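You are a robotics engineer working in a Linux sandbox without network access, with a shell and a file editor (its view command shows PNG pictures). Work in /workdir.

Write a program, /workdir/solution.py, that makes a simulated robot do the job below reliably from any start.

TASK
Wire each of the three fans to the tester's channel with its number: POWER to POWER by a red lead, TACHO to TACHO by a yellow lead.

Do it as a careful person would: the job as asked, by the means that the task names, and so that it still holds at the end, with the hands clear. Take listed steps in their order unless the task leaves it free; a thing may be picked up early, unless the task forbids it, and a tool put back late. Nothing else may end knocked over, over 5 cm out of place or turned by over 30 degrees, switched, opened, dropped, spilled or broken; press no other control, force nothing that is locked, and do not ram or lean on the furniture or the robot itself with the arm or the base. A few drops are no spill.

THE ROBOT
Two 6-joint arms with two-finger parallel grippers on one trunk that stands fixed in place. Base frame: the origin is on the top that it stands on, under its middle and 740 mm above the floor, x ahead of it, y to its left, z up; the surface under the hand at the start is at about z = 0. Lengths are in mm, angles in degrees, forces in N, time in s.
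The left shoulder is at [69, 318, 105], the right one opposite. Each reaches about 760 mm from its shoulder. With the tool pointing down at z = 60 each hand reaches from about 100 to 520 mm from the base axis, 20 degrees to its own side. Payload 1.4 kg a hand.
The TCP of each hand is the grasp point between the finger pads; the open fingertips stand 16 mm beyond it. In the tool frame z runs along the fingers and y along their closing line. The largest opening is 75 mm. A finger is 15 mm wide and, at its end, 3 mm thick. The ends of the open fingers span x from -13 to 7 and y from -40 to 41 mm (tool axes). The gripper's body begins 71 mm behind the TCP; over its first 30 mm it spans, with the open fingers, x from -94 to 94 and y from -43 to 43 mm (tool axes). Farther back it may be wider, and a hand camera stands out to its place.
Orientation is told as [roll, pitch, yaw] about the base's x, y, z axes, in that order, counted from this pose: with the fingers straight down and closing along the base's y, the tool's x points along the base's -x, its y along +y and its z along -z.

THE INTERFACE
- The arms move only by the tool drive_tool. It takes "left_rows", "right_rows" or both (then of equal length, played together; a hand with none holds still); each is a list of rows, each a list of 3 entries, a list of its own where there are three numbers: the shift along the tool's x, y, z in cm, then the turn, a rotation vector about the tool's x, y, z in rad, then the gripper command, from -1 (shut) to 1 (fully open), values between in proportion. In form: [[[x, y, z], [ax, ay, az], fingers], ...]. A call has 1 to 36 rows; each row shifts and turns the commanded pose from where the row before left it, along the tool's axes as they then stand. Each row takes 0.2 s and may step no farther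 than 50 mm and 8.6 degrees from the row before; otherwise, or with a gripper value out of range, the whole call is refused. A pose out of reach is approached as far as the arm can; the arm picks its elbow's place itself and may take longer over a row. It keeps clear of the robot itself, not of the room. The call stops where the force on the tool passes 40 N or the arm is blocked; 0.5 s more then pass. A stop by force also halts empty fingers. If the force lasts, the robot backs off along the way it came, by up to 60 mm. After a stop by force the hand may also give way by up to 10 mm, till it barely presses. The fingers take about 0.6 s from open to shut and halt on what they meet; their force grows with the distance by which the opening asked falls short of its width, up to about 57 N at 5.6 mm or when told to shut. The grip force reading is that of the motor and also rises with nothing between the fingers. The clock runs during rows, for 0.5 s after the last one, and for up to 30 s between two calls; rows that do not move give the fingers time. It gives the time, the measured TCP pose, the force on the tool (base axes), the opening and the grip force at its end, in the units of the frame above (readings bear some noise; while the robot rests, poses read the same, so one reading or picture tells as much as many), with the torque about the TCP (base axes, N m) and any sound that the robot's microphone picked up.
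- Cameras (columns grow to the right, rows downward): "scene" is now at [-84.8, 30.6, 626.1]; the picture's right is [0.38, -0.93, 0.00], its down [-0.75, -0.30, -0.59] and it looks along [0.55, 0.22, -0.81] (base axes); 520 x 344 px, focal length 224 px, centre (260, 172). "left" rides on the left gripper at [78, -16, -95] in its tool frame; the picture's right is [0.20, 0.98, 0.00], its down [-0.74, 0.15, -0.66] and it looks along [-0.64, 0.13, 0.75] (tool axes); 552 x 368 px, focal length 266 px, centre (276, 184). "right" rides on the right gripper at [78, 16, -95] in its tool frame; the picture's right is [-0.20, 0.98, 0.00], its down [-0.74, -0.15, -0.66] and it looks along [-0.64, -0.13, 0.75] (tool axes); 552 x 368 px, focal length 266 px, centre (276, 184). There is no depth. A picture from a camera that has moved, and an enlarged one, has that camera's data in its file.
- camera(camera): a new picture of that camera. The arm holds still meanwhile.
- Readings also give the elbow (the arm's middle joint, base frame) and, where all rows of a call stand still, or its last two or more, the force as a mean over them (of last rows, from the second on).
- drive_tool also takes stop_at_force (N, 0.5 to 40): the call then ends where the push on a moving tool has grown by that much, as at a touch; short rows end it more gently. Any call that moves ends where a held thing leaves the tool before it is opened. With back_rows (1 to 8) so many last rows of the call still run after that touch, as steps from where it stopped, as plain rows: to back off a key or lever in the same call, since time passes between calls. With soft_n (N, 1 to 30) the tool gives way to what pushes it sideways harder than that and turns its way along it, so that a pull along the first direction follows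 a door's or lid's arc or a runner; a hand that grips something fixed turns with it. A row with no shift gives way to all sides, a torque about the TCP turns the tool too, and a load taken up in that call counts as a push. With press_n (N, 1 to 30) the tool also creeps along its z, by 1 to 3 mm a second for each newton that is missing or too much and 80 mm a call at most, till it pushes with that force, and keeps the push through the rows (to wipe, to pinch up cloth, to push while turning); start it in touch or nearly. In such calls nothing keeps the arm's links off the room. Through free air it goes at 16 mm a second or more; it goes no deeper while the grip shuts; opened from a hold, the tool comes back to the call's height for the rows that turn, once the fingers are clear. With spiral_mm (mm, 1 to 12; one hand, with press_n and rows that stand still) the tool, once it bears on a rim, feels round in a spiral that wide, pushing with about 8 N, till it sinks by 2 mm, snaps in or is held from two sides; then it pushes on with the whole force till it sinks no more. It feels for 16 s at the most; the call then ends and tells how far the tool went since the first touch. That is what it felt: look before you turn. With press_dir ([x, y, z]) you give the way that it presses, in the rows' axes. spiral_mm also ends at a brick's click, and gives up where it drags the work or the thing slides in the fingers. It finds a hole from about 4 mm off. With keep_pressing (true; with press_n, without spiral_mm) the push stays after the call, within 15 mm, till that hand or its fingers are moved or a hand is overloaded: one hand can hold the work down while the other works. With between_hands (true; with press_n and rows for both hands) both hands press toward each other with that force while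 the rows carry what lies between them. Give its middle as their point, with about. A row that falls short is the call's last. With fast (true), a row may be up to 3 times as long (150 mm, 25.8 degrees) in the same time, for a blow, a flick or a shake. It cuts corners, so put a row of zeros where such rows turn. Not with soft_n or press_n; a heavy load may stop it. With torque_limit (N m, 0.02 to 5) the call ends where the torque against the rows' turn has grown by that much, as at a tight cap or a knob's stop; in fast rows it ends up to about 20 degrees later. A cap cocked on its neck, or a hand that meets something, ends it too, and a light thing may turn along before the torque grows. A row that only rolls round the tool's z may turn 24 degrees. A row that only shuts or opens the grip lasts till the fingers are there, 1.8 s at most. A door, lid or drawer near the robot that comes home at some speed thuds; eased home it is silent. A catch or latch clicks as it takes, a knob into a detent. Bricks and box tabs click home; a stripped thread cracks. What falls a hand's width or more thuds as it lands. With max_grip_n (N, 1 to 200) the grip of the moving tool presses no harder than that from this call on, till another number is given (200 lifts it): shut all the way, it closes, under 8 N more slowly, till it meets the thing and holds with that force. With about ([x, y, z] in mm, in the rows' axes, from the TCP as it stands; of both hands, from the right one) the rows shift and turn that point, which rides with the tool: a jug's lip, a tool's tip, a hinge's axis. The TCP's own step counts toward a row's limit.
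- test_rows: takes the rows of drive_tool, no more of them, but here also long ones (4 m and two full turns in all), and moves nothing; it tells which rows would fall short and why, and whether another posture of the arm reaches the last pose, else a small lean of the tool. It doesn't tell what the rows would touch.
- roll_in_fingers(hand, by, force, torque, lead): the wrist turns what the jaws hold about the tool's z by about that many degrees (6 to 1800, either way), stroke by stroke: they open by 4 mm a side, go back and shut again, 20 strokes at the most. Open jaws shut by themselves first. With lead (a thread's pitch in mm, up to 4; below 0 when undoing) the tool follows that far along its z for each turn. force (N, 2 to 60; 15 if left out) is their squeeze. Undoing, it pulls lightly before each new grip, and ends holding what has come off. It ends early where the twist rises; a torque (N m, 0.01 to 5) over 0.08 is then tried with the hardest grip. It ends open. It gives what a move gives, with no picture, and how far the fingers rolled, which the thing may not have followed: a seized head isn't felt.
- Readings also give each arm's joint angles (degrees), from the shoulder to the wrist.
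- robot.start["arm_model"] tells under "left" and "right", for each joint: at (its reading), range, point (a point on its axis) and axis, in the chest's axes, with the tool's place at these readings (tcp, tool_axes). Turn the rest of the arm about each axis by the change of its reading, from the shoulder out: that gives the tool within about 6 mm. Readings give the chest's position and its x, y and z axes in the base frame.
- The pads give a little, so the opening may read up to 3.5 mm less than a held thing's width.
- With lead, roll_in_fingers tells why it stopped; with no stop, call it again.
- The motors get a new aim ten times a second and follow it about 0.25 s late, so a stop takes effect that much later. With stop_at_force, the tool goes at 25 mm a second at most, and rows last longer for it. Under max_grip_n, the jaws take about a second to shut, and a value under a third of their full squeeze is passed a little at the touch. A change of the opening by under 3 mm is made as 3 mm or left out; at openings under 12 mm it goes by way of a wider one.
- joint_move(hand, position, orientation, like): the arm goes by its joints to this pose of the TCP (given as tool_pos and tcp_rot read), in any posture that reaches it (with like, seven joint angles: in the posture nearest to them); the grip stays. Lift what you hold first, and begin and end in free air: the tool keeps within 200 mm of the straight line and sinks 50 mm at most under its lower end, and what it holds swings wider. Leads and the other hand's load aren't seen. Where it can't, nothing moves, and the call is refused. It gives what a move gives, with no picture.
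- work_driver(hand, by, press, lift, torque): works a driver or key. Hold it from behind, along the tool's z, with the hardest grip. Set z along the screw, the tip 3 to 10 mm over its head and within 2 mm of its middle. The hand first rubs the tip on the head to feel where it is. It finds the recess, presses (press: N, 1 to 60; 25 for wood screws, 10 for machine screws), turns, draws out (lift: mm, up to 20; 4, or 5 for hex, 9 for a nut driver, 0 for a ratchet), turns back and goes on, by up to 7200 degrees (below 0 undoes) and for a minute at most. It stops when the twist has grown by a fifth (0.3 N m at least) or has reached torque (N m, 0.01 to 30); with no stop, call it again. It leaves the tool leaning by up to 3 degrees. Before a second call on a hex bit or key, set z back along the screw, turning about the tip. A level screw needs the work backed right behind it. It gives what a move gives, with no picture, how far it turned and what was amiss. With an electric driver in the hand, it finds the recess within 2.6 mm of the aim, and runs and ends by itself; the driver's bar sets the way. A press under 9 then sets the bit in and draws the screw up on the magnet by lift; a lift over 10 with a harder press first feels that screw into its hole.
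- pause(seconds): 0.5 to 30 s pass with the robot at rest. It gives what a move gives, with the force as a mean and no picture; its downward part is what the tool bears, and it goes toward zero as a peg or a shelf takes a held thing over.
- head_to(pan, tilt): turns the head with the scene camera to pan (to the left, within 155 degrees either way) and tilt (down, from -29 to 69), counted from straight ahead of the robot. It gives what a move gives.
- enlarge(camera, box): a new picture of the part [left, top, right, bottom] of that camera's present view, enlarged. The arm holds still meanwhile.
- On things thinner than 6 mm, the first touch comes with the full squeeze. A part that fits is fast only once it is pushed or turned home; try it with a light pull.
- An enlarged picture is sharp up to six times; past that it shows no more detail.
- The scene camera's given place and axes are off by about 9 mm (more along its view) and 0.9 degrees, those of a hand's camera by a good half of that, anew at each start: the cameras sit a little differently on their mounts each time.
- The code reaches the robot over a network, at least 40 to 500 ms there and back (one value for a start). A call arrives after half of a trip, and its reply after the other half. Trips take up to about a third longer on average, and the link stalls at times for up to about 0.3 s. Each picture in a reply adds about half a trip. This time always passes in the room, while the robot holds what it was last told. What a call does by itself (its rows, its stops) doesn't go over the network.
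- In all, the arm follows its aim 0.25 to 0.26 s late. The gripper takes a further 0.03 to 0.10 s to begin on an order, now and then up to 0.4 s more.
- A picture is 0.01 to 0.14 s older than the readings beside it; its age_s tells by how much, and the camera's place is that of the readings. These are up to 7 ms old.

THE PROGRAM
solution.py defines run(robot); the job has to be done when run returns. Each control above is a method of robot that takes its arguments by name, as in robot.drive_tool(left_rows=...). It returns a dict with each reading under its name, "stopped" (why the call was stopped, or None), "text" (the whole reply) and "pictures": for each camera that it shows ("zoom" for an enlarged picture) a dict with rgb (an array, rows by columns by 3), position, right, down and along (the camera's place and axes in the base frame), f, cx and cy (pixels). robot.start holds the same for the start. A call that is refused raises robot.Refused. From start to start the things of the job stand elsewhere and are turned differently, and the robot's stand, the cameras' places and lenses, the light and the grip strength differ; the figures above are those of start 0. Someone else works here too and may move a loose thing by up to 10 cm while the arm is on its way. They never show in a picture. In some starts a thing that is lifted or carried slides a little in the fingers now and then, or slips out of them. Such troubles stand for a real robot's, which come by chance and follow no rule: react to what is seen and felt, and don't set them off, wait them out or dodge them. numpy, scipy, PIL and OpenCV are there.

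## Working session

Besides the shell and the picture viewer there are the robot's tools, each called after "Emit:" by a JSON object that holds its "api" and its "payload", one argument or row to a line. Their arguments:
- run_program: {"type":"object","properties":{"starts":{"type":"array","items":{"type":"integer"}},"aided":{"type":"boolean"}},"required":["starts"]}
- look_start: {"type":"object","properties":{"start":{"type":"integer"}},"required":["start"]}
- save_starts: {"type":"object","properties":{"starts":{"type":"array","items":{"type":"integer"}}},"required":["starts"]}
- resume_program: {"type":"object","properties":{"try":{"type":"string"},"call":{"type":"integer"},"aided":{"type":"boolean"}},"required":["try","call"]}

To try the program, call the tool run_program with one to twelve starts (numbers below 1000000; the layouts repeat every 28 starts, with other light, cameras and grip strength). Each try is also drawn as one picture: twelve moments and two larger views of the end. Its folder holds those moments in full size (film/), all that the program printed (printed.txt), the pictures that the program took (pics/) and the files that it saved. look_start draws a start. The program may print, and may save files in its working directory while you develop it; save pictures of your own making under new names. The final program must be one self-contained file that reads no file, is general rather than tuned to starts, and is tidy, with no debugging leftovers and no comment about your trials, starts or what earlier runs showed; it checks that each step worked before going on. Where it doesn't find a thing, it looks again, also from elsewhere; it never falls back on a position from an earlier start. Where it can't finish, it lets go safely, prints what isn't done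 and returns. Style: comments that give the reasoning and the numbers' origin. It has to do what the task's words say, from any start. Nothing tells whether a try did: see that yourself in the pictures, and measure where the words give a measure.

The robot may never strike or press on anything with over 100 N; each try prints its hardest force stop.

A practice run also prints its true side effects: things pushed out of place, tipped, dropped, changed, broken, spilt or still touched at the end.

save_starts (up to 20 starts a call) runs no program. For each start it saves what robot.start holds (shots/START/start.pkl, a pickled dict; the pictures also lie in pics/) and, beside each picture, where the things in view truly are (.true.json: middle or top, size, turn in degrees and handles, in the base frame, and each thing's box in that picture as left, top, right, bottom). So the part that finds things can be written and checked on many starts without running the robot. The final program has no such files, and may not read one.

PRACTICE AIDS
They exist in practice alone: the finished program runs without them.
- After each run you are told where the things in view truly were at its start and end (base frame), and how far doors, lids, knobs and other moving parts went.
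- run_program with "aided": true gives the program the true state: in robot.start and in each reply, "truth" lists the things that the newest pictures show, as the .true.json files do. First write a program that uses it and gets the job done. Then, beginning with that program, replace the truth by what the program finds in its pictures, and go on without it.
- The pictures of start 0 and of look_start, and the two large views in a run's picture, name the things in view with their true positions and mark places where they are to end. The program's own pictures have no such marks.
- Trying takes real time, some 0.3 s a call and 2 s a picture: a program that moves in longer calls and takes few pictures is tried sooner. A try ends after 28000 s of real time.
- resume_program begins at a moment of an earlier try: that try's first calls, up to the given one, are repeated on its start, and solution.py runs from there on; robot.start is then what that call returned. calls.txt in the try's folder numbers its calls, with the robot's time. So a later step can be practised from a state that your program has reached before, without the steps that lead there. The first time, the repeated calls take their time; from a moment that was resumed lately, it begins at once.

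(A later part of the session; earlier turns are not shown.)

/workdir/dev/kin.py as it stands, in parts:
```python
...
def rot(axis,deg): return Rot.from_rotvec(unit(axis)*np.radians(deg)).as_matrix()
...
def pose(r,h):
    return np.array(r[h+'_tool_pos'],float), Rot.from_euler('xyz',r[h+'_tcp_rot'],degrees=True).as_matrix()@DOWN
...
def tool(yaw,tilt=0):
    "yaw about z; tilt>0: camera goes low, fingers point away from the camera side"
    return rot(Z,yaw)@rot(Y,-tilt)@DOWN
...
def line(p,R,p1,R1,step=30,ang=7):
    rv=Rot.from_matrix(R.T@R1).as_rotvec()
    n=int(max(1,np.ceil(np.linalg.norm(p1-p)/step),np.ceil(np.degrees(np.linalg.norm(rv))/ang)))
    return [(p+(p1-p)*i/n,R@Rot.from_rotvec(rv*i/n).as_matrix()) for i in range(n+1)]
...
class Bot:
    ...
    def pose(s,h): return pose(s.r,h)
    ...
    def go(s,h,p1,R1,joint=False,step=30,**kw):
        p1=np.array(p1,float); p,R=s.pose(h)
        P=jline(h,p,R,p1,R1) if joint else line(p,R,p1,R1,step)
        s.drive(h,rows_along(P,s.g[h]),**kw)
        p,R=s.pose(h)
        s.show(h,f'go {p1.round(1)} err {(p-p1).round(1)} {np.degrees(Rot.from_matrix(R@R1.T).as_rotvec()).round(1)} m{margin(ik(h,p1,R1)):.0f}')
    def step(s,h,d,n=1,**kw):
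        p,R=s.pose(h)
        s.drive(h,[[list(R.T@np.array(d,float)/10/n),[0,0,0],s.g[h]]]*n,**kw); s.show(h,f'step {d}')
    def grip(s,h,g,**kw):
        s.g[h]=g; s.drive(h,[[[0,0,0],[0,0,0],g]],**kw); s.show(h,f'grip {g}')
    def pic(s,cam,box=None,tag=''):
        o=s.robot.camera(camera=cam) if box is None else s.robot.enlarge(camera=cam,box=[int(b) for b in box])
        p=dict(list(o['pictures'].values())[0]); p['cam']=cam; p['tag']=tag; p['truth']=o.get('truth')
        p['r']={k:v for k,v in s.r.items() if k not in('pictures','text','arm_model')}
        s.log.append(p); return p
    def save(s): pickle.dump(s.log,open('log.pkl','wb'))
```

```bash
cd /workdir; cut -c1-170 runs/005_start0/printed.txt | head -32; ls runs/005_start0; cat > sheet.py <<'E'
import sys,glob
from PIL import Image, ImageDraw
def sheet(fs,out,cols=3,sc=1.0):
    w,h=int(552*sc),int(368*sc)
    W=Image.new('RGB',(w*cols,h*((len(fs)+cols-1)//cols)))
    for i,f in enumerate(fs):
        im=Image.open(f).convert('RGB')
        k=min(w/im.width,h/im.height); im=im.resize((int(im.width*k),int(im.height*k)),Image.LANCZOS)
        ImageDraw.Draw(im).text((3,3),f.split('/')[-1],fill=(255,255,255))
        W.paste(im,((i%cols)*w,(i//cols)*h))
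    W.save(out)
if __name__=='__main__':
    d=glob.glob(f'/workdir/runs/{int(sys.argv[1]):03d}_*')[0]
    fs=sorted(glob.glob(d+'/pics/*.png'),key=lambda f:int(f.split('/')[-1].split('_')[0]))
    fs=[f for f in fs if '/000_' not in f]
    print(len(fs))
    a=int(sys.argv[2]) if len(sys.argv)>2 else 0; b=int(sys.argv[3]) if len(sys.argv)>3 else 999
    cols=int(sys.argv[4]) if len(sys.argv)>4 else 3; sc=float(sys.argv[5]) if len(sys.argv)>5 else 1.0
    sheet(fs[a:b],'/workdir/view/a.png',cols,sc)
E
python3 sheet.py 5 0 18 4 0.85
```

```text
go [250. 350. 200.] err [0.8 2.7 1.1] [ 0.4 -0.3 -0.2] m10 3.1 [250.8, 352.7, 201.1] [0.4, -20.3, -0.3] F [1.7, 2.4, 1.3] w 74.9 0.0 [-16.5, -21.8, 0.0, 104.2, 77.9, 84.7
go [330. 330. 140.] err [-4.2 -2.  -1.1] [-0.6  0.4 -0. ] m18 4.9 [325.8, 328.0, 138.9] [-0.6, -9.6, 0.1] F [-1.8, 1.2, 0.1] w 74.9 0.0 [-6.1, -0.3, 0.0, 100.8, 70.0, 88.
go [340. 200. 140.] err [ 1.7  0.5 -1.1] [ 0.  -0.2  0.3] m18 6.9 [341.7, 200.5, 138.9] [0.1, -10.2, -14.7] F [-0.5, 1.4, 1.2] w 74.9 0.1 [19.3, 6.1, 0.0, 94.1, 69.7, 90.
go [340.  80. 140.] err [ 1.3 -0.8 -0.2] [-0.1 -0.2  0.1] m15 8.9 [341.3, 79.2, 139.8] [0.0, -10.2, -29.9] F [-5.3, 3.3, -1.7] w 74.9 0.0 [37.8, 19.5, 0.0, 77.4, 73.1, 91
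go [400. 200. 190.] err [ 0.1 -0.7 -2.2] [ 0.3  0.6 -0.5] m15 10.9 [400.1, 199.3, 187.8] [0.3, -19.4, -0.6] F [1.6, 0.2, 1.4] w 74.9 0.1 [17.2, 12.0, 0.0, 76.5, 72.9, 95.
go [330. 200. 130.] err [2.3 0.3 1.7] [ 0.2 -0.2  0.2] m16 13.1 [332.3, 200.3, 131.7] [0.0, -10.3, 40.2] F [-0.8, 0.3, -0.5] w 74.9 0.0 [17.8, 3.8, 0.0, 98.0, 72.6, 98.7,
go [330. 200. 130.] err [-0.5  0.6 -0.3] [-0.  -0.2  0.5] m17 17.4 [329.5, 200.6, 129.7] [0.2, -10.1, -69.5] F [1.9, -1.2, -0.2] w 74.9 0.0 [22.4, 3.3, 0.0, 99.1, 70.5, 8
go [385. 330. 130.] err [-0.7 -2.5  0.4] [-0.3  0.3 -0.7] m37 20.6 [384.3, 327.5, 130.4] [-0.3, -24.7, -0.6] F [5.5, -0.1, 2.9] w 74.9 0.1 [-5.5, -1.4, 0.0, 105.6, 51.3, 
go [385. 200. 130.] err [1.6 1.3 0.4] [-0.2 -0.4  0.1] m36 22.6 [386.6, 201.3, 130.4] [-0.2, -25.4, 0.2] F [-4.1, 2.3, -2.2] w 74.9 0.1 [18.4, 1.8, 0.0, 102.4, 51.5, 97.7
go [385.  80. 130.] err [ 0.1  0.7 -0.6] [ 0.4 -0.   0.3] m36 24.5 [385.1, 80.7, 129.4] [0.4, -24.8, -29.9] F [-5.5, 4.9, -2.9] w 74.9 0.0 [34.5, 13.0, 0.0, 89.9, 52.4, 9
go [300. 200.  90.] err [ 1.2 -3.3 -0.6] [-0.2  0.2 -0.6] m38 26.7 [301.2, 196.7, 89.4] [-0.2, -19.8, -0.5] F [2.6, -2.2, 1.5] w 74.9 0.0 [24.4, -9.8, 0.0, 121.3, 50.1, 9
step [1, 0, 0] 28.2 [301.5, 197.1, 89.2] [-0.3, -19.8, -0.3] F [0.4, -1.5, -0.1] w 74.9 0.0 [24.2, -9.7, 0.0, 121.3, 50.1, 97.6, 22.6]  
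step [1, 0, 0] 29.1 [301.5, 196.9, 89.2] [-0.2, -19.8, -0.4] F [-3.3, 2.2, -0.8] w 74.9 0.0 [24.3, -9.7, 0.0, 121.3, 50.1, 97.7, 22.6]  
step [1, 0, 0] 30.0 [301.8, 198.1, 89.2] [-0.2, -19.8, -0.2] F [-0.8, 0.0, -1.0] w 74.9 0.0 [24.0, -9.7, 0.0, 121.3, 50.1, 97.6, 22.5]  
step [1, 0, 0] 30.9 [302.3, 197.9, 88.7] [-0.2, -19.6, -0.2] F [-1.9, -0.7, -1.0] w 74.9 0.1 [24.0, -9.4, 0.0, 121.2, 50.1, 97.6, 22.5]  
step [1, 0, 0] 31.8 [303.1, 198.0, 88.6] [-0.2, -19.6, -0.2] F [-4.6, -0.2, -0.6] w 74.9 0.0 [23.9, -9.3, 0.0, 121.1, 50.1, 97.6, 22.5]  
step [-1, 0, 0] 32.7 [302.9, 198.0, 88.5] [-0.2, -19.6, -0.2] F [0.5, -0.4, -0.7] w 74.9 0.1 [24.0, -9.3, 0.0, 121.1, 50.1, 97.6, 22.5]  
step [-1, 0, 0] 33.6 [302.9, 198.0, 88.5] [-0.2, -19.6, -0.2] F [-0.6, -1.1, -0.3] w 74.9 0.1 [24.0, -9.3, 0.0, 121.1, 50.1, 97.6, 22.5]  
step [-1, 0, 0] 34.5 [302.8, 197.9, 88.6] [-0.2, -19.6, -0.2] F [1.3, -0.6, 0.0] w 74.9 0.0 [24.0, -9.3, 0.0, 121.1, 50.1, 97.6, 22.5]  
step [-1, 0, 0] 35.4 [302.6, 198.1, 88.8] [-0.2, -19.7, -0.2] F [2.2, -1.7, 2.4] w 74.9 0.0 [24.0, -9.4, 0.0, 121.2, 50.1, 97.6, 22.5]  
step [-1, 0, 0] 36.3 [301.5, 198.0, 88.7] [-0.2, -19.7, -0.3] F [1.1, -1.1, 1.2] w 74.9 0.0 [24.1, -9.6, 0.0, 121.3, 50.1, 97.6, 22.6]  
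step [0, 1, 0] 37.2 [301.6, 198.5, 88.7] [-0.2, -19.7, -0.2] F [1.2, -1.3, 1.1] w 74.9 0.1 [23.9, -9.6, 0.0, 121.3, 50.1, 97.6, 22.5]  
step [0, 1, 0] 38.1 [301.9, 199.6, 89.6] [-0.2, -19.8, -0.1] F [1.6, -0.5, 0.2] w 74.9 0.1 [23.7, -9.9, 0.0, 121.3, 50.2, 97.6, 22.3]  
step [0, 1, 0] 39.0 [301.5, 200.3, 89.7] [-0.2, -19.8, -0.1] F [1.2, -0.5, 0.4] w 74.9 0.1 [23.7, -10.1, 0.0, 121.5, 50.2, 97.6, 22.3]  
step [0, 1, 0] 39.9 [301.8, 201.7, 89.5] [-0.1, -19.8, -0.1] F [0.7, -1.1, 0.4] w 74.9 0.1 [23.3, -10.1, 0.0, 121.5, 50.2, 97.6, 22.0]  
step [0, 1, 0] 40.8 [301.8, 201.7, 89.5] [-0.1, -19.8, -0.1] F [1.4, -1.7, 0.3] w 74.9 0.1 [23.3, -10.1, 0.0, 121.5, 50.2, 97.6, 22.0]  
step [0, -1, 0] 41.7 [301.8, 201.7, 89.5] [-0.1, -19.8, -0.1] F [0.7, -1.6, 1.0] w 74.9 0.1 [23.3, -10.1, 0.0, 121.5, 50.2, 97.6, 22.0]  
step [0, -1, 0] 42.5 [301.7, 201.5, 89.5] [-0.1, -19.8, -0.1] F [1.0, -0.3, 0.7] w 74.9 0.0 [23.4, -10.1, 0.0, 121.5, 50.2, 97.6, 22.0]  
step [0, -1, 0] 43.5 [301.2, 200.8, 89.7] [-0.1, -19.8, -0.3] F [1.7, 0.1, 1.4] w 74.9 0.2 [23.6, -10.1, 0.0, 121.6, 50.2, 97.6, 22.1]  
step [0, -1, 0] 44.3 [301.2, 200.4, 89.7] [-0.1, -19.8, -0.3] F [0.9, 0.9, -1.3] w 74.9 0.1 [23.7, -10.1, 0.0, 121.5, 50.2, 97.6, 22.1]  
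step [0, -1, 0] 45.2 [300.6, 198.4, 89.4] [-0.2, -19.8, -0.3] F [-0.2, 0.2, -0.3] w 74.9 0.1 [24.0, -10.1, 0.0, 121.5, 50.2, 97.7, 22.5]  
step [0, 0, 1] 46.1 [300.6, 198.9, 89.7] [-0.2, -19.8, -0.2] F [-0.9, 1.1, -2.5] w 74.9 0.3 [23.9, -10.1, 0.0, 121.4, 50.3, 97.6, 22.4]  
calls.txt
film
film.png
log.pkl
pics
printed.txt
solution.py
19
```

View /workdir/view/a.png

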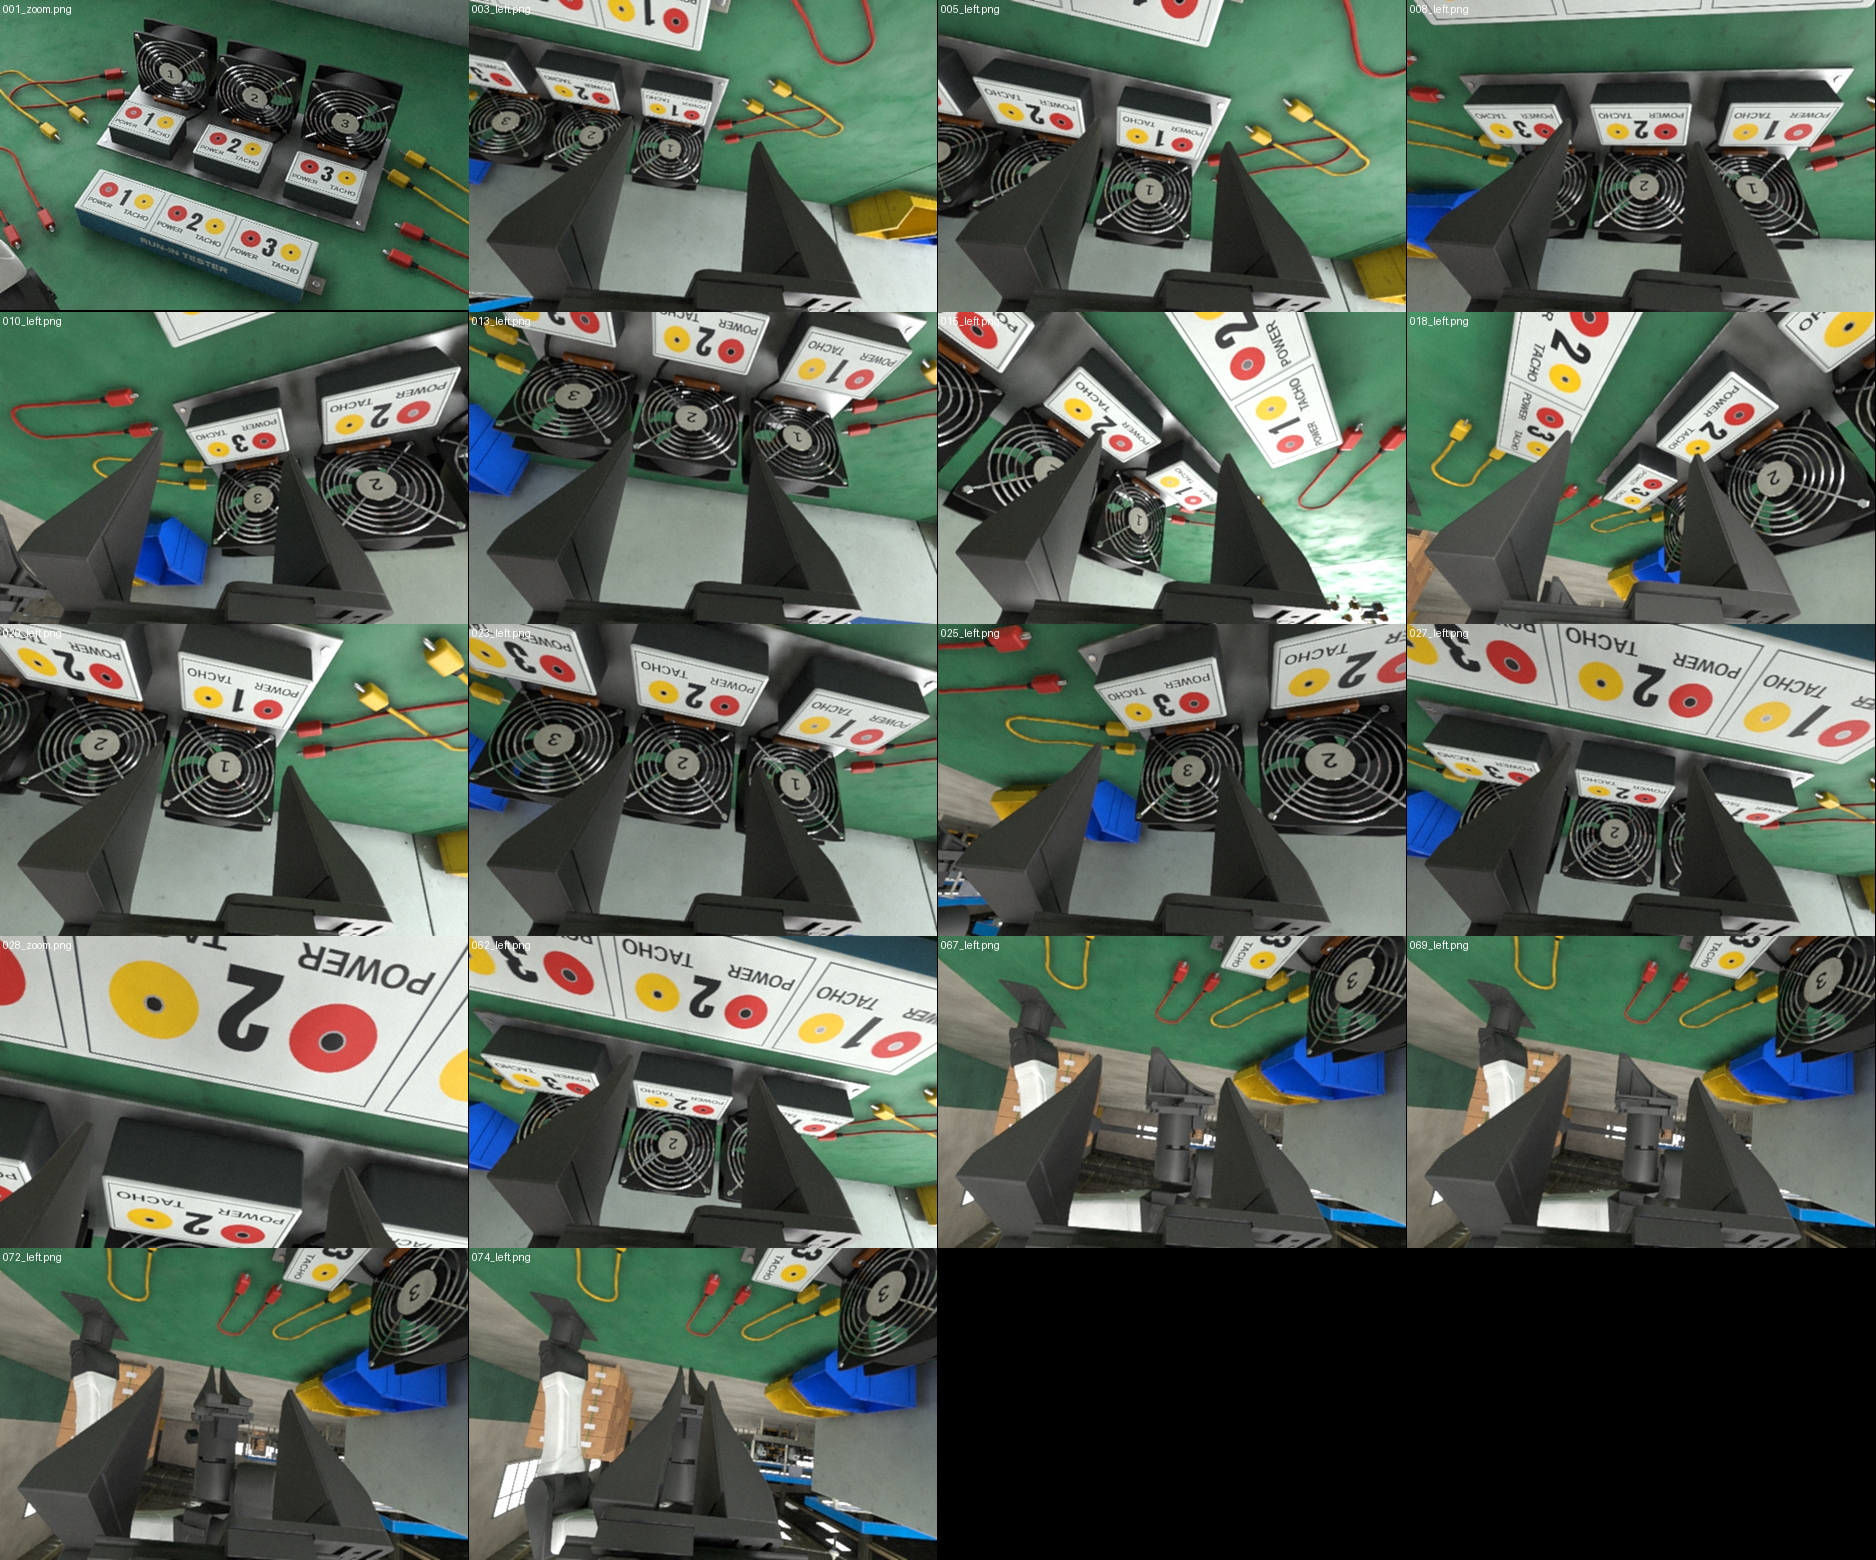

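```bash
cd /workdir/dev; cat > ba.py <<'E'
from kin import *
from scipy.optimize import least_squares
L=pickle.load(open('../runs/005_start0/log.pkl','rb'))
def discs(p):
    im=p['rgb'].astype(np.float32); R,G,B=im[...,0],im[...,1],im[...,2]
    out=[]
    for name,m in (('r',(R>1.45*G)&(R>1.45*B)&(R>70)),('y',(R>1.6*B)&(G>1.4*B)&(R>0.95*G)&(R<1.45*G)&(R>100))):
        cs,_=cv2.findContours(m.astype('u1'),cv2.RETR_EXTERNAL,cv2.CHAIN_APPROX_NONE)
        for c in cs:
            if len(c)<20: continue
            e=cv2.fitEllipse(c); a=cv2.contourArea(c)
            if abs(a/(np.pi*e[1][0]*e[1][1]/4)-1)>0.02: continue
            x,y,w,h=cv2.boundingRect(c)
            if x<2 or y<2 or x+w>im.shape[1]-2 or y+h>im.shape[0]-2: continue
            out.append((name,np.array(e[0]),c[:,0].astype(float)))
    return out
def M(p): return np.array([p['right'],p['down'],p['along']])
def onplane(p,uv,z,C=None,Mx=None):
    C=p['position'] if C is None else C; Mx=M(p) if Mx is None else Mx
    uv=np.atleast_2d(uv); d=np.c_[(uv[:,0]+.5-p['cx'])/p['f'],(uv[:,1]+.5-p['cy'])/p['f'],np.ones(len(uv))]@Mx
    return C+d*((z-C[2])/d[:,2])[:,None]
J0=[(x,y) for x,ys in ((275,(330,285,228,183,126,81)),(410,(352,308,213,170,74,30))) for y in ys]
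if __name__=='__main__':
  obs=[]
  for i,p in enumerate(L[:14]):
    for n,c,pts in discs(p):
        P=onplane(p,c,42)[0]
        print(i,n,c.round(1),P.round(0))
E
python3 ba.py | head -70 | awk '{printf "%s | ", $0} NR%3==0{print ""}'
```

```text
0 r [277.5 264.5] [265. 118.  42.] | 0 r [196.2 236.3] [266. 217.  42.] | 0 r [120.2 209.9] [266. 316.  42.] | 
0 r [342.8 184.6] [402.  83.  42.] | 0 r [241.6 153.4] [403. 216.  42.] | 0 r [147.7 124.8] [403. 348.  42.] | 
0 y [321.9 279.9] [265.  67.  42.] | 0 y [237.9 250.7] [266. 166.  42.] | 0 y [159.  223.3] [266. 265.  42.] | 
0 y [384.1 197.3] [402.  32.  42.] | 0 y [279.6 165.1] [403. 165.  42.] | 0 y [183.  135.5] [403. 297.  42.] | 
1 r [262.4 135.3] [419. 358.  42.] | 1 r [155.1 115.4] [416. 224.  42.] | 1 r [37.1 93.3] [413.  94.  42.] | 
1 r [243.5  24.1] [280. 321.  42.] | 1 y [222.2 127.9] [418. 306.  42.] | 1 y [111.1 107.1] [415. 174.  42.] | 
2 r [287.6 170.3] [421. 356.  42.] | 2 r [145.1 142.8] [417. 222.  42.] | 2 y [234.5 160.1] [420. 304.  42.] | 
2 y [ 85.8 131.5] [416. 172.  42.] | 3 r [461.2 155.4] [426. 360.  42.] | 3 r [304.7 154.8] [422. 220.  42.] | 
3 y [398.8 155.3] [425. 305.  42.] | 3 y [248.2 154.6] [421. 167.  42.] | 3 y [111.2 153.9] [418.  35.  42.] | 
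4 r [311.  151.5] [423.  83.  42.] | 4 r [487.1 117.8] [426. 223.  42.] | 4 y [257.4 161.6] [422.  30.  42.] | 
4 y [411.9 132.3] [425. 168.  42.] | 5 r [460.1  79.1] [424. 363.  42.] | 5 r [308.6  45.6] [424. 223.  42.] | 
5 y [404.   66.8] [424. 309.  42.] | 5 y [244.9  31.5] [424. 170.  42.] | 6 r [300.6 221.6] [427. 366.  42.] | 
6 r [415.1 155. ] [283. 329.  42.] | 6 r [215.  154.1] [424. 225.  42.] | 6 r [364.7  60.6] [283. 225.  42.] | 
6 y [273.2 200. ] [426. 311.  42.] | 6 y [164.9 114.5] [423. 172.  42.] | 6 y [392.7 112.9] [283. 275.  42.] | 
7 r [289.4 202.5] [416.  84.  42.] | 7 r [168.3 124.6] [276. 119.  42.] | 7 r [391.5 120.1] [419. 218.  42.] | 
7 y [265.6 221.6] [415.  34.  42.] | 7 y [342.6 159.4] [418. 166.  42.] | 7 y [185.9  77.8] [276. 166.  42.] | 
8 r [315.7 100.6] [423. 357.  42.] | 8 r [124.7  61.2] [422. 221.  42.] | 8 y [245.2  86. ] [423. 304.  42.] | 
8 y [43.6 44.4] [421. 171.  42.] | 9 r [469.  132.7] [427. 363.  42.] | 9 r [301.1  95.6] [425. 220.  42.] | 
9 r [103.9  52.2] [423.  84.  42.] | 9 y [407.3 119.1] [426. 307.  42.] | 9 y [229.1  79.8] [424. 167.  42.] | 
10 r [301.8  92.3] [423.  81.  42.] | 10 y [236.2 103.8] [422.  29.  42.] | 10 y [437.4  68.6] [424. 167.  42.] | 
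11 r [413.  227.2] [436. 368.  42.] | 11 r [280.7 205.3] [429. 223.  42.] | 11 r [515.  128.5] [285. 328.  42.] | 
11 r [334.   89.7] [284. 221.  42.] | 11 r [122.6  44.5] [283. 119.  42.] | 11 y [225.8 196.4] [427. 169.  42.] | 
11 y [ 72.1 170.9] [421.  36.  42.] | 11 y [424.2 109.2] [285. 272.  42.] | 11 y [228.2  67.1] [284. 167.  42.] | 
12 r [286.  351.3] [429. 223.  42.] | 
```

```bash
cd /workdir/dev; cat > ba2.py <<'E'
from ba import *
J=np.array([[x,y,48.] for x,ys in ((270,(318,267,218,167,118,67)),(407,(350,299,217,166,84,33))) for y in ys])
obs=[]
views=[i for i in range(14) if i!=12]
for i in views:
    p=L[i]
    for n,c,pts in discs(p):
        P=onplane(p,c,50)[0]
        k=np.argmin([np.linalg.norm((P-j)[:2])+(1e3 if 'ry'[m%2]!=n else 0) for m,j in enumerate(J)])
        obs.append((i,k,c,pts))
def cam(i,x):
    p=L[i]; d=x[views.index(i)]
    return p['position']+d[:3], M(p)@Rot.from_rotvec(np.radians(d[3:])).as_matrix().T
def res(v):
    Jx=v[:36].reshape(12,3); x=v[37:].reshape(-1,6); out=[]
    for i,k,c,pts in obs:
        C,Mx=cam(i,x); P=onplane(L[i],pts[::4],Jx[k,2],C,Mx)
        out.append((np.linalg.norm((P-Jx[k])[:,:2],axis=1)-v[36]+0.45*np.linalg.norm(Jx[k]-C)/L[i]['f'])/0.3)
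    out.append((x[:,:3]-x[1:,:3].mean(0)).ravel()/3); out.append(x[:,:3].mean(0)/5); out.append(x[:,3:].ravel()/3)
    out.append((Jx[:6,2]-Jx[:6,2].mean())*10); out.append((Jx[6:,2]-Jx[6:,2].mean())*10)
    return np.concatenate(out)
s=least_squares(res,np.r_[J.ravel(),12,np.zeros(6*len(views))],max_nfev=30)
v=s.x; Jx=v[:36].reshape(12,3); print(Jx.round(2),v[36]); print(np.diff(Jx[:,1]).round(2)); print(np.std(s.fun))
x=v[37:].reshape(-1,6)
for i in views:
    p=L[i]; C,Mx=cam(i,x)
    print(i,x[views.index(i)].round(1))
np.savez('ba.npz',J=Jx,x=x)
# table height from plugs in zoom picture 0
p=L[0]; C,Mx=cam(0,x)
print([ (t['name'],t['centre']) for t in p['truth'] if 'plug' in t['name']])
E
python3 ba2.py
```

```text
[[281.62 308.57  57.3 ]
 [281.29 259.63  57.51]
 [280.99 214.65  57.53]
 [280.6  165.94  57.66]
 [280.48 121.08  57.5 ]
 [279.99  72.01  57.51]
 [413.61 341.07  61.16]
 [413.37 292.01  61.15]
 [412.97 213.96  60.97]
 [412.54 165.27  61.02]
 [412.01  87.65  61.04]
 [411.57  38.87  60.93]] 11.590157474473855
[-48.94 -44.98 -48.71 -44.86 -49.08 269.06 -49.06 -78.06 -48.69 -77.62
 -48.78]
1.2852867224046312
0 [  8.8   4.2 -29.6   0.2  -2.5   0.1]
1 [ 0.6 -7.6 -7.8 -1.2 -3.  -0.8]
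2 [-1.  -6.7  2.2 -1.4 -1.9 -0.4]
3 [-0.6  1.1  2.4 -1.5 -1.3 -0.5]
4 [ 2.4  8.   2.9 -1.4 -0.2 -0.6]
5 [-3.3 -0.9  1.6 -1.  -0.5 -0.8]
6 [-8.4  0.7  3.4 -1.3 -2.3 -0.6]
7 [ 0.9 -4.8  1.3 -1.3 -1.5 -0.2]
8 [-0.1 -7.4  7.3 -1.2 -0.5 -1.1]
9 [-3.   1.1  4.6 -1.2 -1.2 -0.9]
10 [ 2.1  9.4  5.5 -1.5  0.  -1.2]
11 [ 0.6  1.2  3.2 -1.4 -1.8 -0.9]
13 [ 1.1  1.7  3.  -1.4 -1.8 -0.8]
[('red plug', [183.0, 420.0, 7.0]), ('red plug', [223.0, 393.0, 7.0]), ('red plug', [345.0, -62.0, 7.0]), ('red plug', [393.0, -68.0, 7.0]), ('red plug', [475.0, 422.0, 7.0]), ('red plug', [517.0, 450.0, 7.0]), ('yellow plug', [184.0, -2.0, 7.0]), ('yellow plug', [230.0, -16.0, 7.0]), ('yellow plug', [364.0, 476.0, 7.0]), ('yellow plug', [412.0, 455.0, 7.0])]
```

```bash
cd /workdir/dev; cat > ba3.py <<'E'
from ba import *
import json
J=np.array([[x,y,48.] for x,ys in ((270,(318,267,218,167,118,67)),(407,(350,299,217,166,84,33))) for y in ys])
PL=[(t['name'][0],np.array(t['centre'])) for t in json.load(open('../shots/0/pics/000_scene.true.json'))['things'] if 'plug' in t['name']]+[('y',np.array([477,-33,7.]))]
obs=[];pobs=[]
views=[i for i in range(14) if i!=12]
def blobs(p):
    im=p['rgb'].astype(np.float32); R,G,B=im[...,0],im[...,1],im[...,2]
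    for name,m in (('r',(R>1.45*G)&(R>1.45*B)&(R>40)),('y',(R>1.6*B)&(G>1.4*B)&(R>0.95*G)&(R<1.45*G)&(R>50))):
        m=cv2.morphologyEx(m.astype('u1'),cv2.MORPH_OPEN,np.ones((7,7),'u1'))
        n,lab,st,ce=cv2.connectedComponentsWithStats(m)
        for k in range(1,n):
            x,y,w,h,a=st[k]
            if x<2 or y<2 or x+w>im.shape[1]-2 or y+h>im.shape[0]-2: continue
            yield name,ce[k],a
for i in views:
    p=L[i]
    for n,c,pts in discs(p):
        P=onplane(p,c,50)[0]
        k=np.argmin([np.linalg.norm((P-j)[:2])+(1e3 if 'ry'[m%2]!=n else 0) for m,j in enumerate(J)])
        obs.append((i,k,c,pts))
    for n,c,a in blobs(p):
        P=onplane(p,c,7)[0]
        for m,Q in PL:
            d=np.linalg.norm(Q-p['position'])
            if m==n and np.linalg.norm(P-Q)<25 and a*(d/p['f'])**2>330: pobs.append((i,Q,c))
print(len(pobs))
def cam(i,x):
    p=L[i]; d=x[views.index(i)]
    return p['position']+d[:3], M(p)@Rot.from_rotvec(np.radians(d[3:])).as_matrix().T
def res(v):
    Jx=v[:36].reshape(12,3); x=v[37:].reshape(-1,6); out=[]
    for i,k,c,pts in obs:
        C,Mx=cam(i,x); P=onplane(L[i],pts[::4],Jx[k,2],C,Mx)
        out.append((np.linalg.norm((P-Jx[k])[:,:2],axis=1)-v[36]+0.45*np.linalg.norm(Jx[k]-C)/L[i]['f'])/0.6)
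    out.append((x[:,:3]).ravel()/8); out.append(x[:,3:].ravel()/3)
    out.append((Jx[:6,2]-Jx[:6,2].mean())*10); out.append((Jx[6:,2]-Jx[6:,2].mean())*10)
    for i,Q,c in pobs:
        C,Mx=cam(i,x); out.append((onplane(L[i],c,7,C,Mx)[0]-Q)[:2]/1.0)
    return np.concatenate(out)
s=least_squares(res,np.r_[J.ravel(),12,np.zeros(6*len(views))],max_nfev=40,loss='soft_l1')
v=s.x; Jx=v[:36].reshape(12,3); print(Jx.round(2),v[36]); print(np.diff(Jx[:,1]).round(2)); print(s.fun[-2*len(pobs):].round(1))
x=v[37:].reshape(-1,6)
for i in views: print(i,x[views.index(i)].round(1))
np.savez('ba.npz',J=Jx,x=x)
# orthophotos
p=L[0]; C,Mx=cam(0,x)
def ortho(i,z,S=2):
    p=L[i]; C,Mx=cam(i,x)
    XX,YY=np.meshgrid(np.arange(560,200,-1/S),np.arange(420,-40,-1/S),indexing='ij')
    P=(np.stack([XX,YY,XX*0+z],-1)-C)@Mx.T
    im=cv2.remap(p['rgb'],(p['cx']-.5+p['f']*P[...,0]/P[...,2]).astype('f4'),(p['cy']-.5+p['f']*P[...,1]/P[...,2]).astype('f4'),cv2.INTER_CUBIC)
    for xx in range(200,561,20): cv2.line(im,(0,(560-xx)*S),(8,(560-xx)*S),(255,0,255)); cv2.putText(im,str(xx),(10,(560-xx)*S+4),0,.4,(255,255,255))
    for yy in range(-40,421,20): cv2.line(im,((420-yy)*S,0),((420-yy)*S,8),(255,0,255)); cv2.putText(im,str(yy),((420-yy)*S-10,20),0,.35,(255,255,255))
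    return im
cv2.imwrite('../view/a.png',np.vstack([np.hstack([ortho(0,Jx[0,2]),ortho(0,2)]),np.hstack([ortho(1,Jx[6,2]),ortho(1,4)])])[...,::-1])
E
python3 ba3.py
```

```text
37
[[275.53 316.6   46.32]
 [275.65 265.58  46.35]
 [275.68 218.44  46.36]
 [275.67 167.36  46.43]
 [275.89 120.39  46.3 ]
 [275.81  68.66  46.36]
 [414.02 352.16  47.  ]
 [414.17 300.63  47.02]
 [414.31 218.71  46.97]
 [414.33 167.56  46.99]
 [414.48  85.96  46.99]
 [414.38  35.07  46.92]] 12.089592983583374
[-51.02 -47.14 -51.08 -46.97 -51.73 283.5  -51.53 -81.92 -51.14 -81.6
 -50.89]
[ -0.3  -3.2  -0.9  -2.8   1.9  -2.4   0.6   1.3   2.8  -2.5   1.1   1.6
   1.6   1.1   1.    1.1   0.6   0.2   0.   -2.7   0.8  -2.6  -0.1   0.6
   1.4   0.7   0.1   1.2   0.6   0.7  -0.1  -1.6  -1.8   3.4  -0.4   0.3
   0.  -11.    1.   -0.    0.3  -0.1  -0.5  -0.7  -2.3  -0.2  -1.4   0.9
  -1.7  -0.2  -1.7  -3.5   0.4  -0.2   2.1  -0.6  -1.3 -11.4  -1.2  -1.7
  -0.3  -1.4  -1.1   1.3   0.    1.   -0.2   0.4  -0.2   0.1  -0.8  -1.5
   2.9   1.3]
0 [-0.6 -2.7 -5.4  0.1 -1.3  0.5]
1 [-7.  -0.7 -2.3 -1.1 -1.2 -0.1]
2 [-5.8  1.2  0.1 -1.5 -0.7  0.1]
3 [-4.7  3.6 -1.2 -1.4 -0.4  0.1]
4 [-1.   4.7 -1.1 -1.1  0.6  0.2]
5 [-7.4  1.2 -2.9 -1.  -0.5 -0.3]
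6 [-10.4   0.4   0.6  -1.3  -1.1  -0.2]
7 [-2.8  1.3 -2.6 -1.1 -0.6  0.4]
8 [-7.   0.  -0.5 -1.1 -0.7 -0.5]
9 [-6.4  3.8 -0.8 -1.3 -0.4 -0.5]
10 [-1.1  4.9 -0.1 -0.7  0.7  0. ]
11 [-6.4  2.9 -1.6 -1.4 -0.6 -0.5]
13 [-5.9  3.6 -1.5 -1.4 -0.6 -0.4]
```

View /workdir/view/a.png

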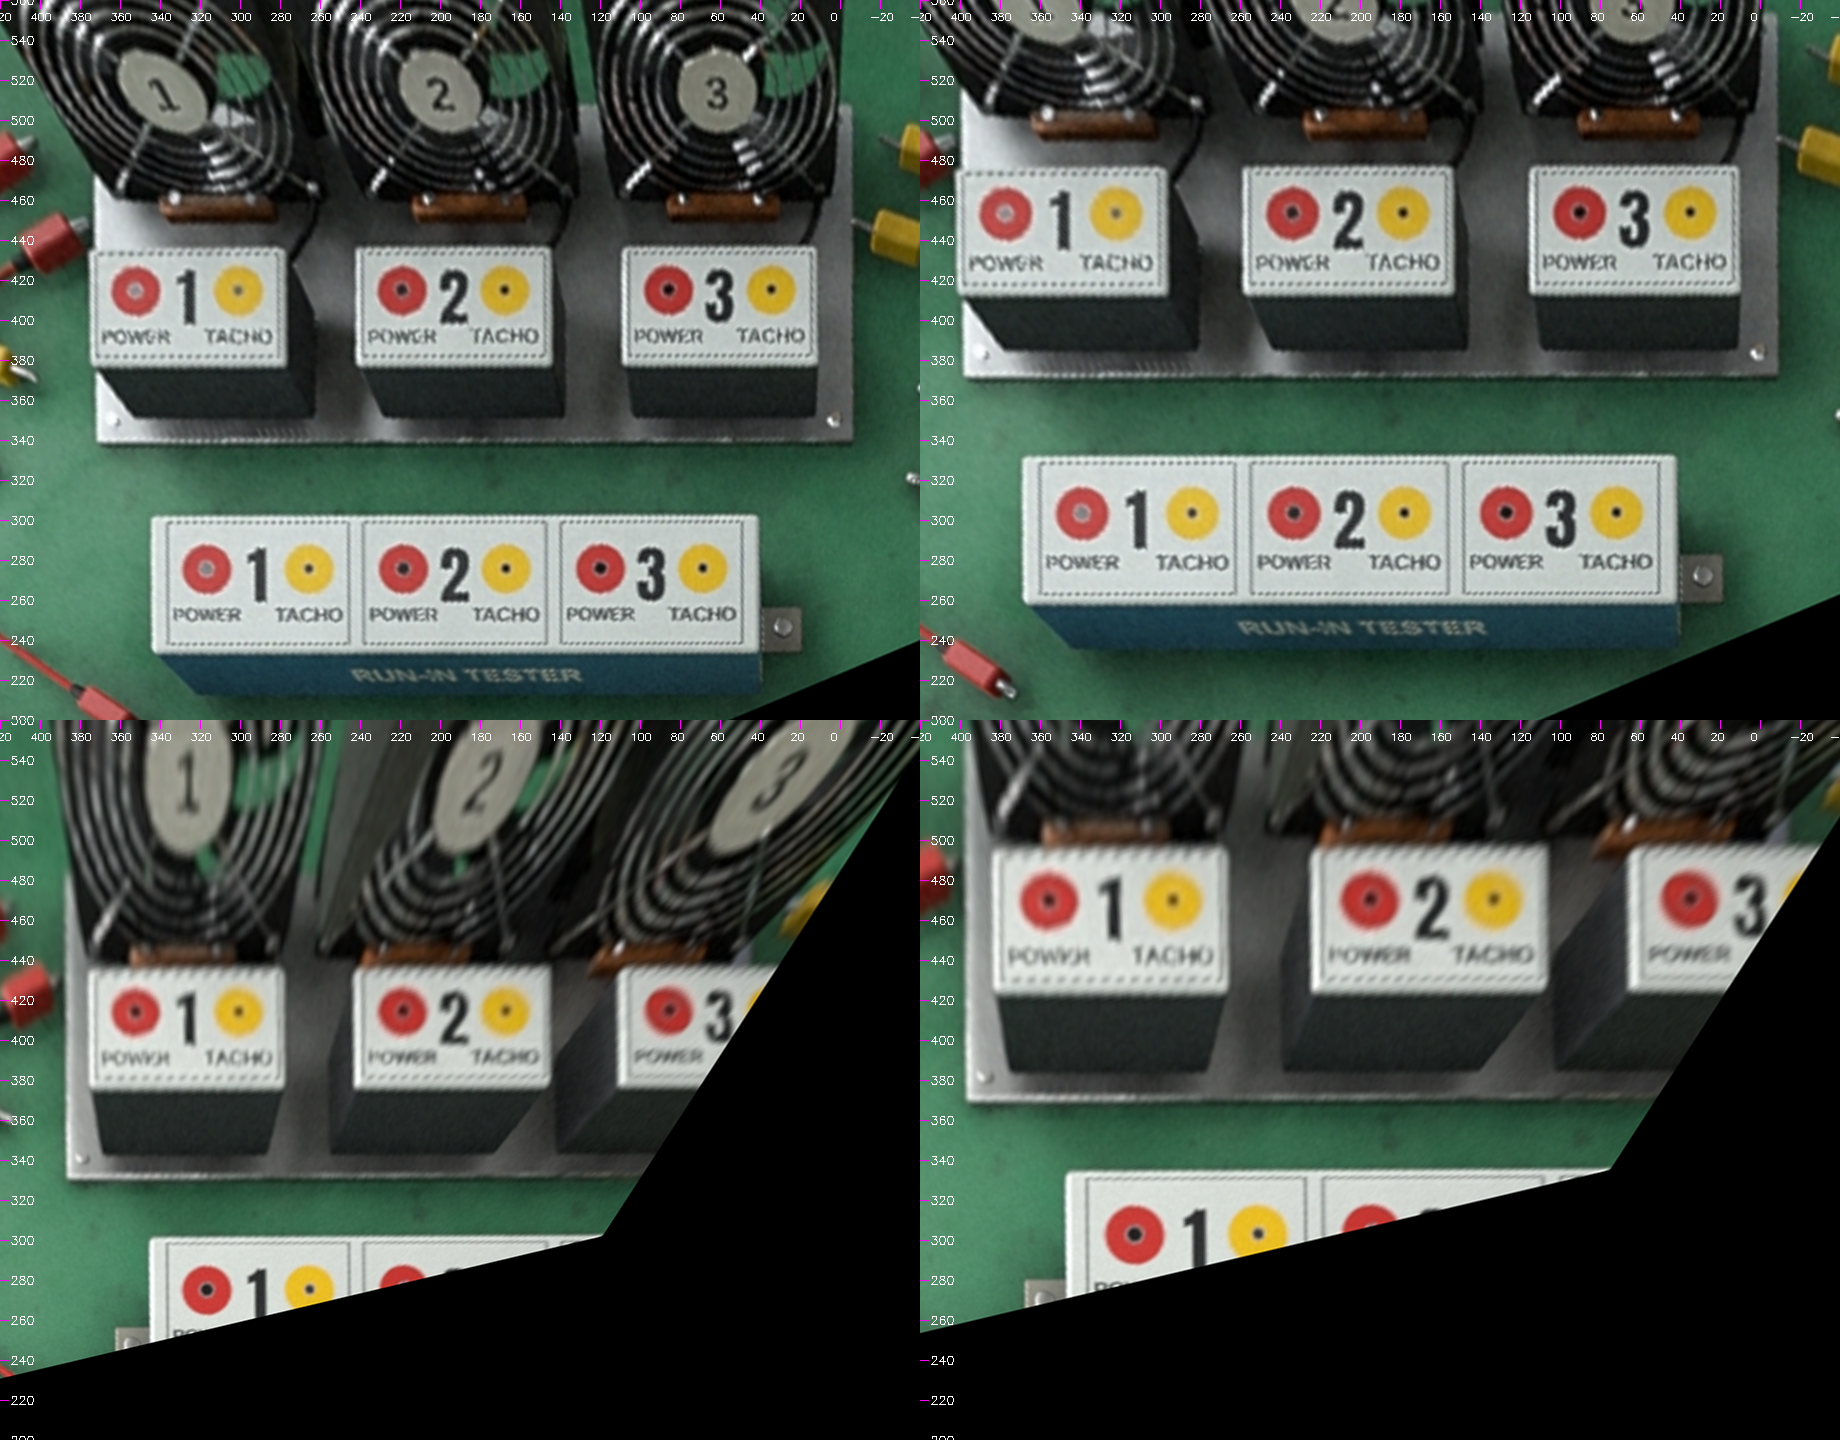

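```bash
cd /workdir/dev; cat >> kin.py <<'E'
def scene_zoom(b,P,size=260,cam='scene',tag=''):
    if cam=='scene': c=b.robot.start['pictures']['scene']; W,H=520,344
    else:
        p,R=b.pose(cam); sg=1 if cam=='left' else -1; W,H=552,368
        c=dict(position=p+R@[78,-16*sg,-95],right=R@[.2*sg,.98,0],down=R@[-.74,.15*sg,-.66],along=R@[-.64,.13*sg,.75],f=266.3,cx=276,cy=184)
    d=np.array(P,float)-c['position']; z=d@c['along']; u=c['cx']+c['f']*(d@c['right'])/z; v=c['cy']+c['f']*(d@c['down'])/z
    w=min(size*c['f']/z/2,W/2); hh=w*H/W
    u=np.clip(u,w,W-w); v=np.clip(v,hh,H-hh)
    p=b.pic(cam,[u-w,v-hh,u+w,v+hh],tag)
    if p['truth']: print('   truth',[(t['name'][0],t['centre'],t.get('yaw'),t.get('tilt')) for t in p['truth'] if 'plug' in t['name'] and np.linalg.norm(np.array(t['centre'])-P)<size*.5])
    return p
def G(w): return w/37.5-1
E
cat > e3.py <<'E'
def run(robot):
    b=Bot(robot); h='left'
    b.go('right',[300,-400,200],tool(0,20),joint=True)
    b.go(h,[250,350,200],tool(0,20),joint=True)
    a=np.array([np.cos(np.radians(67)),np.sin(np.radians(67)),0])
    P=np.array([230,-16,0])-4*a+[3,-4,0]
    R=tool(67-180,0)
    b.g[h]=G(36)
    b.go(h,P+[0,0,120],R,joint=True)
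    b.go(h,P+[0,0,45],R); b.pic(h)
    b.go(h,P+[0,0,26],R); b.pic(h); scene_zoom(b,P,120)
    for i in range(8): b.step(h,[0,0,-2])
    b.pic(h); scene_zoom(b,P,120)
    b.step(h,[0,0,5])
    b.grip(h,-1,max_grip_n=20); scene_zoom(b,P,120); scene_zoom(b,P,80,h)
    b.go(h,P+[0,0,80],R); scene_zoom(b,P+[0,0,40],400); b.pic(h); scene_zoom(b,b.pose(h)[0],80,h)
    b.go(h,P+[0,0,180],R@rot(Y,-20)); scene_zoom(b,P+[0,0,90],500)
    b.go(h,[345,100,110],tool(0,30),joint=True); scene_zoom(b,[300,50,50],500); b.pic(h)
    b.save()
E
cat kin.py e3.py > ../solution.py
```

```text
(no output)
```

Emit:
{"api": "run_program", "payload": {
  "starts": [0],
  "aided": true
}}

```text
start 0: the program ran to its end; ended at 32 s after 31 calls; force stops 0; side effects: ri yellow0 b is still touched; picture: runs/006_start0/film.png
truly, at the start (base frame, mm): red test lead middle [261.0, 489.0, 3.0]; red plug middle [183.0, 420.0, 7.0], turned -115.0 degrees; red plug middle [223.0, 393.0, 7.0], turned -114.0 degrees; red test lead middle [355.0, -164.0, 3.0]; red plug middle [345.0, -62.0, 7.0], turned -94.0 degrees; red plug middle [393.0, -68.0, 7.0], turned -81.0 degrees; red test lead middle [441.0, 520.0, 4.0]; red plug middle [475.0, 422.0, 7.0], turned -154.0 degrees; red plug middle [517.0, 450.0, 7.0], turned -96.0 degrees; yellow test lead middle [178.0, -107.0, 3.0]; yellow plug middle [184.0, -2.0, 7.0], turned -105.0 degrees; yellow plug middle [230.0, -16.0, 7.0], turned -113.0 degrees; yellow test lead middle [424.0, 562.0, 4.0]; yellow plug middle [364.0, 476.0, 7.0], turned -108.0 degrees; yellow plug middle [412.0, 455.0, 7.0], turned -38.0 degrees; yellow test lead middle [468.0, -138.0, 3.0]
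truly, at the end (base frame, mm): red plug middle [223.0, 393.0, 7.0], turned -114.0 degrees; red test lead middle [355.0, -164.0, 3.0]; red plug middle [345.0, -62.0, 7.0], turned -94.0 degrees; red plug middle [393.0, -68.0, 7.0], turned -81.0 degrees; red plug middle [475.0, 422.0, 7.0], turned -154.0 degrees; red plug middle [517.0, 450.0, 7.0], turned -96.0 degrees; yellow test lead middle [374.0, 30.0, 52.0]; yellow plug middle [241.0, 7.0, 10.0], turned 89.0 degrees; yellow plug middle [337.0, 98.0, 99.0], turned -4.0 degrees; yellow plug middle [364.0, 476.0, 7.0], turned -108.0 degrees; yellow plug middle [412.0, 455.0, 7.0], turned -38.0 degrees; yellow test lead middle [468.0, -138.0, 3.0]; yellow plug middle [477.0, -33.0, 7.0], turned 72.0 degrees; yellow plug middle [523.0, -48.0, 7.0], turned -115.0 degrees; yellow run-in bench bin middle [705.0, -390.0, 50.0], turned -93.0 degrees
 0.1, -113.0] F [0.2, 0.0, 1.3] w 36.0 0.0 [67.0, 30.5, 0.0, 89.5, 60.0, 90.2, -46.0]  
step [0, 0, -2] 14.4 [231.2, -25.0, 20.2] [0.1, 0.1, -113.2] F [2.4, -6.2, 1.4] w 36.0 0.1 [67.2, 30.6, 0.0, 89.7, 59.7, 90.2, -46.0]  
step [0, 0, -2] 15.3 [232.7, -24.2, 17.9] [0.1, 0.1, -113.0] F [0.7, -1.4, 3.0] w 36.0 0.1 [67.0, 30.8, 0.0, 89.9, 59.3, 90.2, -46.0]  
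step [0, 0, -2] 16.2 [232.7, -24.2, 17.5] [0.1, 0.1, -113.0] F [0.3, -3.0, 3.6] w 36.0 0.1 [67.0, 30.9, 0.0, 89.9, 59.2, 90.2, -46.0]  
step [0, 0, -2] 17.1 [232.7, -24.3, 17.5] [0.1, 0.1, -113.0] F [-1.6, 1.1, 4.0] w 36.0 0.0 [67.0, 30.9, 0.0, 89.9, 59.2, 90.2, -46.0]  
step [0, 0, -2] 18.0 [232.3, -24.4, 17.5] [0.1, 0.1, -113.0] F [-0.3, -3.2, 4.3] w 36.0 0.2 [67.0, 30.8, 0.0, 90.0, 59.2, 90.2, -46.0]  
step [0, 0, -2] 18.9 [232.8, -24.1, 17.4] [0.1, 0.2, -113.0] F [-0.8, -2.6, 8.3] w 36.0 0.0 [67.0, 30.9, 0.0, 90.0, 59.2, 90.2, -46.0]  
   truth [('y', [184.0, -2.0, 7.0], -105.0, 90), ('y', [230.0, -16.0, 7.0], -113.0, 90)]
step [0, 0, 5] 20.4 [232.1, -24.2, 18.0] [0.2, 0.2, -113.0] F [0.6, -2.9, 1.9] w 36.0 0.0 [67.1, 30.8, 0.0, 90.0, 59.3, 90.2, -46.0]  
grip -1 22.9 [233.1, -25.4, 17.6] [0.6, 0.3, -113.3] F [-3.4, 6.0, 0.2] w 13.4 17.0 [67.2, 30.9, 0.0, 89.9, 59.0, 90.6, -46.1]  
   truth [('y', [184.0, -2.0, 7.0], -105.0, 90), ('y', [235.0, -17.0, 7.0], 136.0, 90)]
   truth [('y', [235.0, -17.0, 7.0], 136.0, 90)]
go [231.4 -23.7  80. ] err [  0.8   2.  -10.2] [0.8 0.5 0.3] m16 24.8 [232.2, -21.7, 69.8] [-0.8, 0.5, -112.7] F [-2.5, 3.4, -2.7] w 13.4 16.4 [66.8, 28.8, 0.0, 81.1, 71.1, 89.9, -46.0]  
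   truth [('r', [345.0, -62.0, 7.0], -94.0, 90), ('r', [393.0, -68.0, 7.0], -81.0, 90), ('y', [184.0, -2.0, 7.0], -28.0, 90), ('y', [233.0, -15.0, 59.0], 142.0, 90)]
   truth [('y', [233.0, -15.0, 59.0], 142.0, 90)]
go [231.4 -23.7 180. ] err [ 0.2 -0.   1.3] [0.1 0.  0.4] m9 27.4 [231.6, -23.7, 181.3] [-0.1, -19.9, -112.6] F [-1.5, 0.3, -3.4] w 13.4 17.0 [60.1, 17.3, 0.0, 70.9, 79.5, 74.3, -50.8]  
   truth [('r', [345.0, -62.0, 7.0], -94.0, 90), ('r', [393.0, -68.0, 7.0], -81.0, 90), ('y', [173.0, 4.0, 11.0], -9.0, 67), ('y', [231.0, -19.0, 169.0], -115.0, 70)]
go [345. 100. 110.] err [-1.4 -1.8  1.3] [ 0.2  0.6 -0.7] m41 31.6 [343.6, 98.2, 111.3] [0.2, -29.4, -0.8] F [-3.1, 0.6, -0.9] w 13.4 16.7 [40.0, 2.8, 0.0, 106.2, 47.5, 108.2, 35.4]  
   truth [('r', [345.0, -62.0, 7.0], -94.0, 90), ('r', [393.0, -68.0, 7.0], -81.0, 90), ('y', [229.0, 4.0, 9.0], 91.0, 90), ('y', [337.0, 97.0, 99.0], -3.0, 62)]
```

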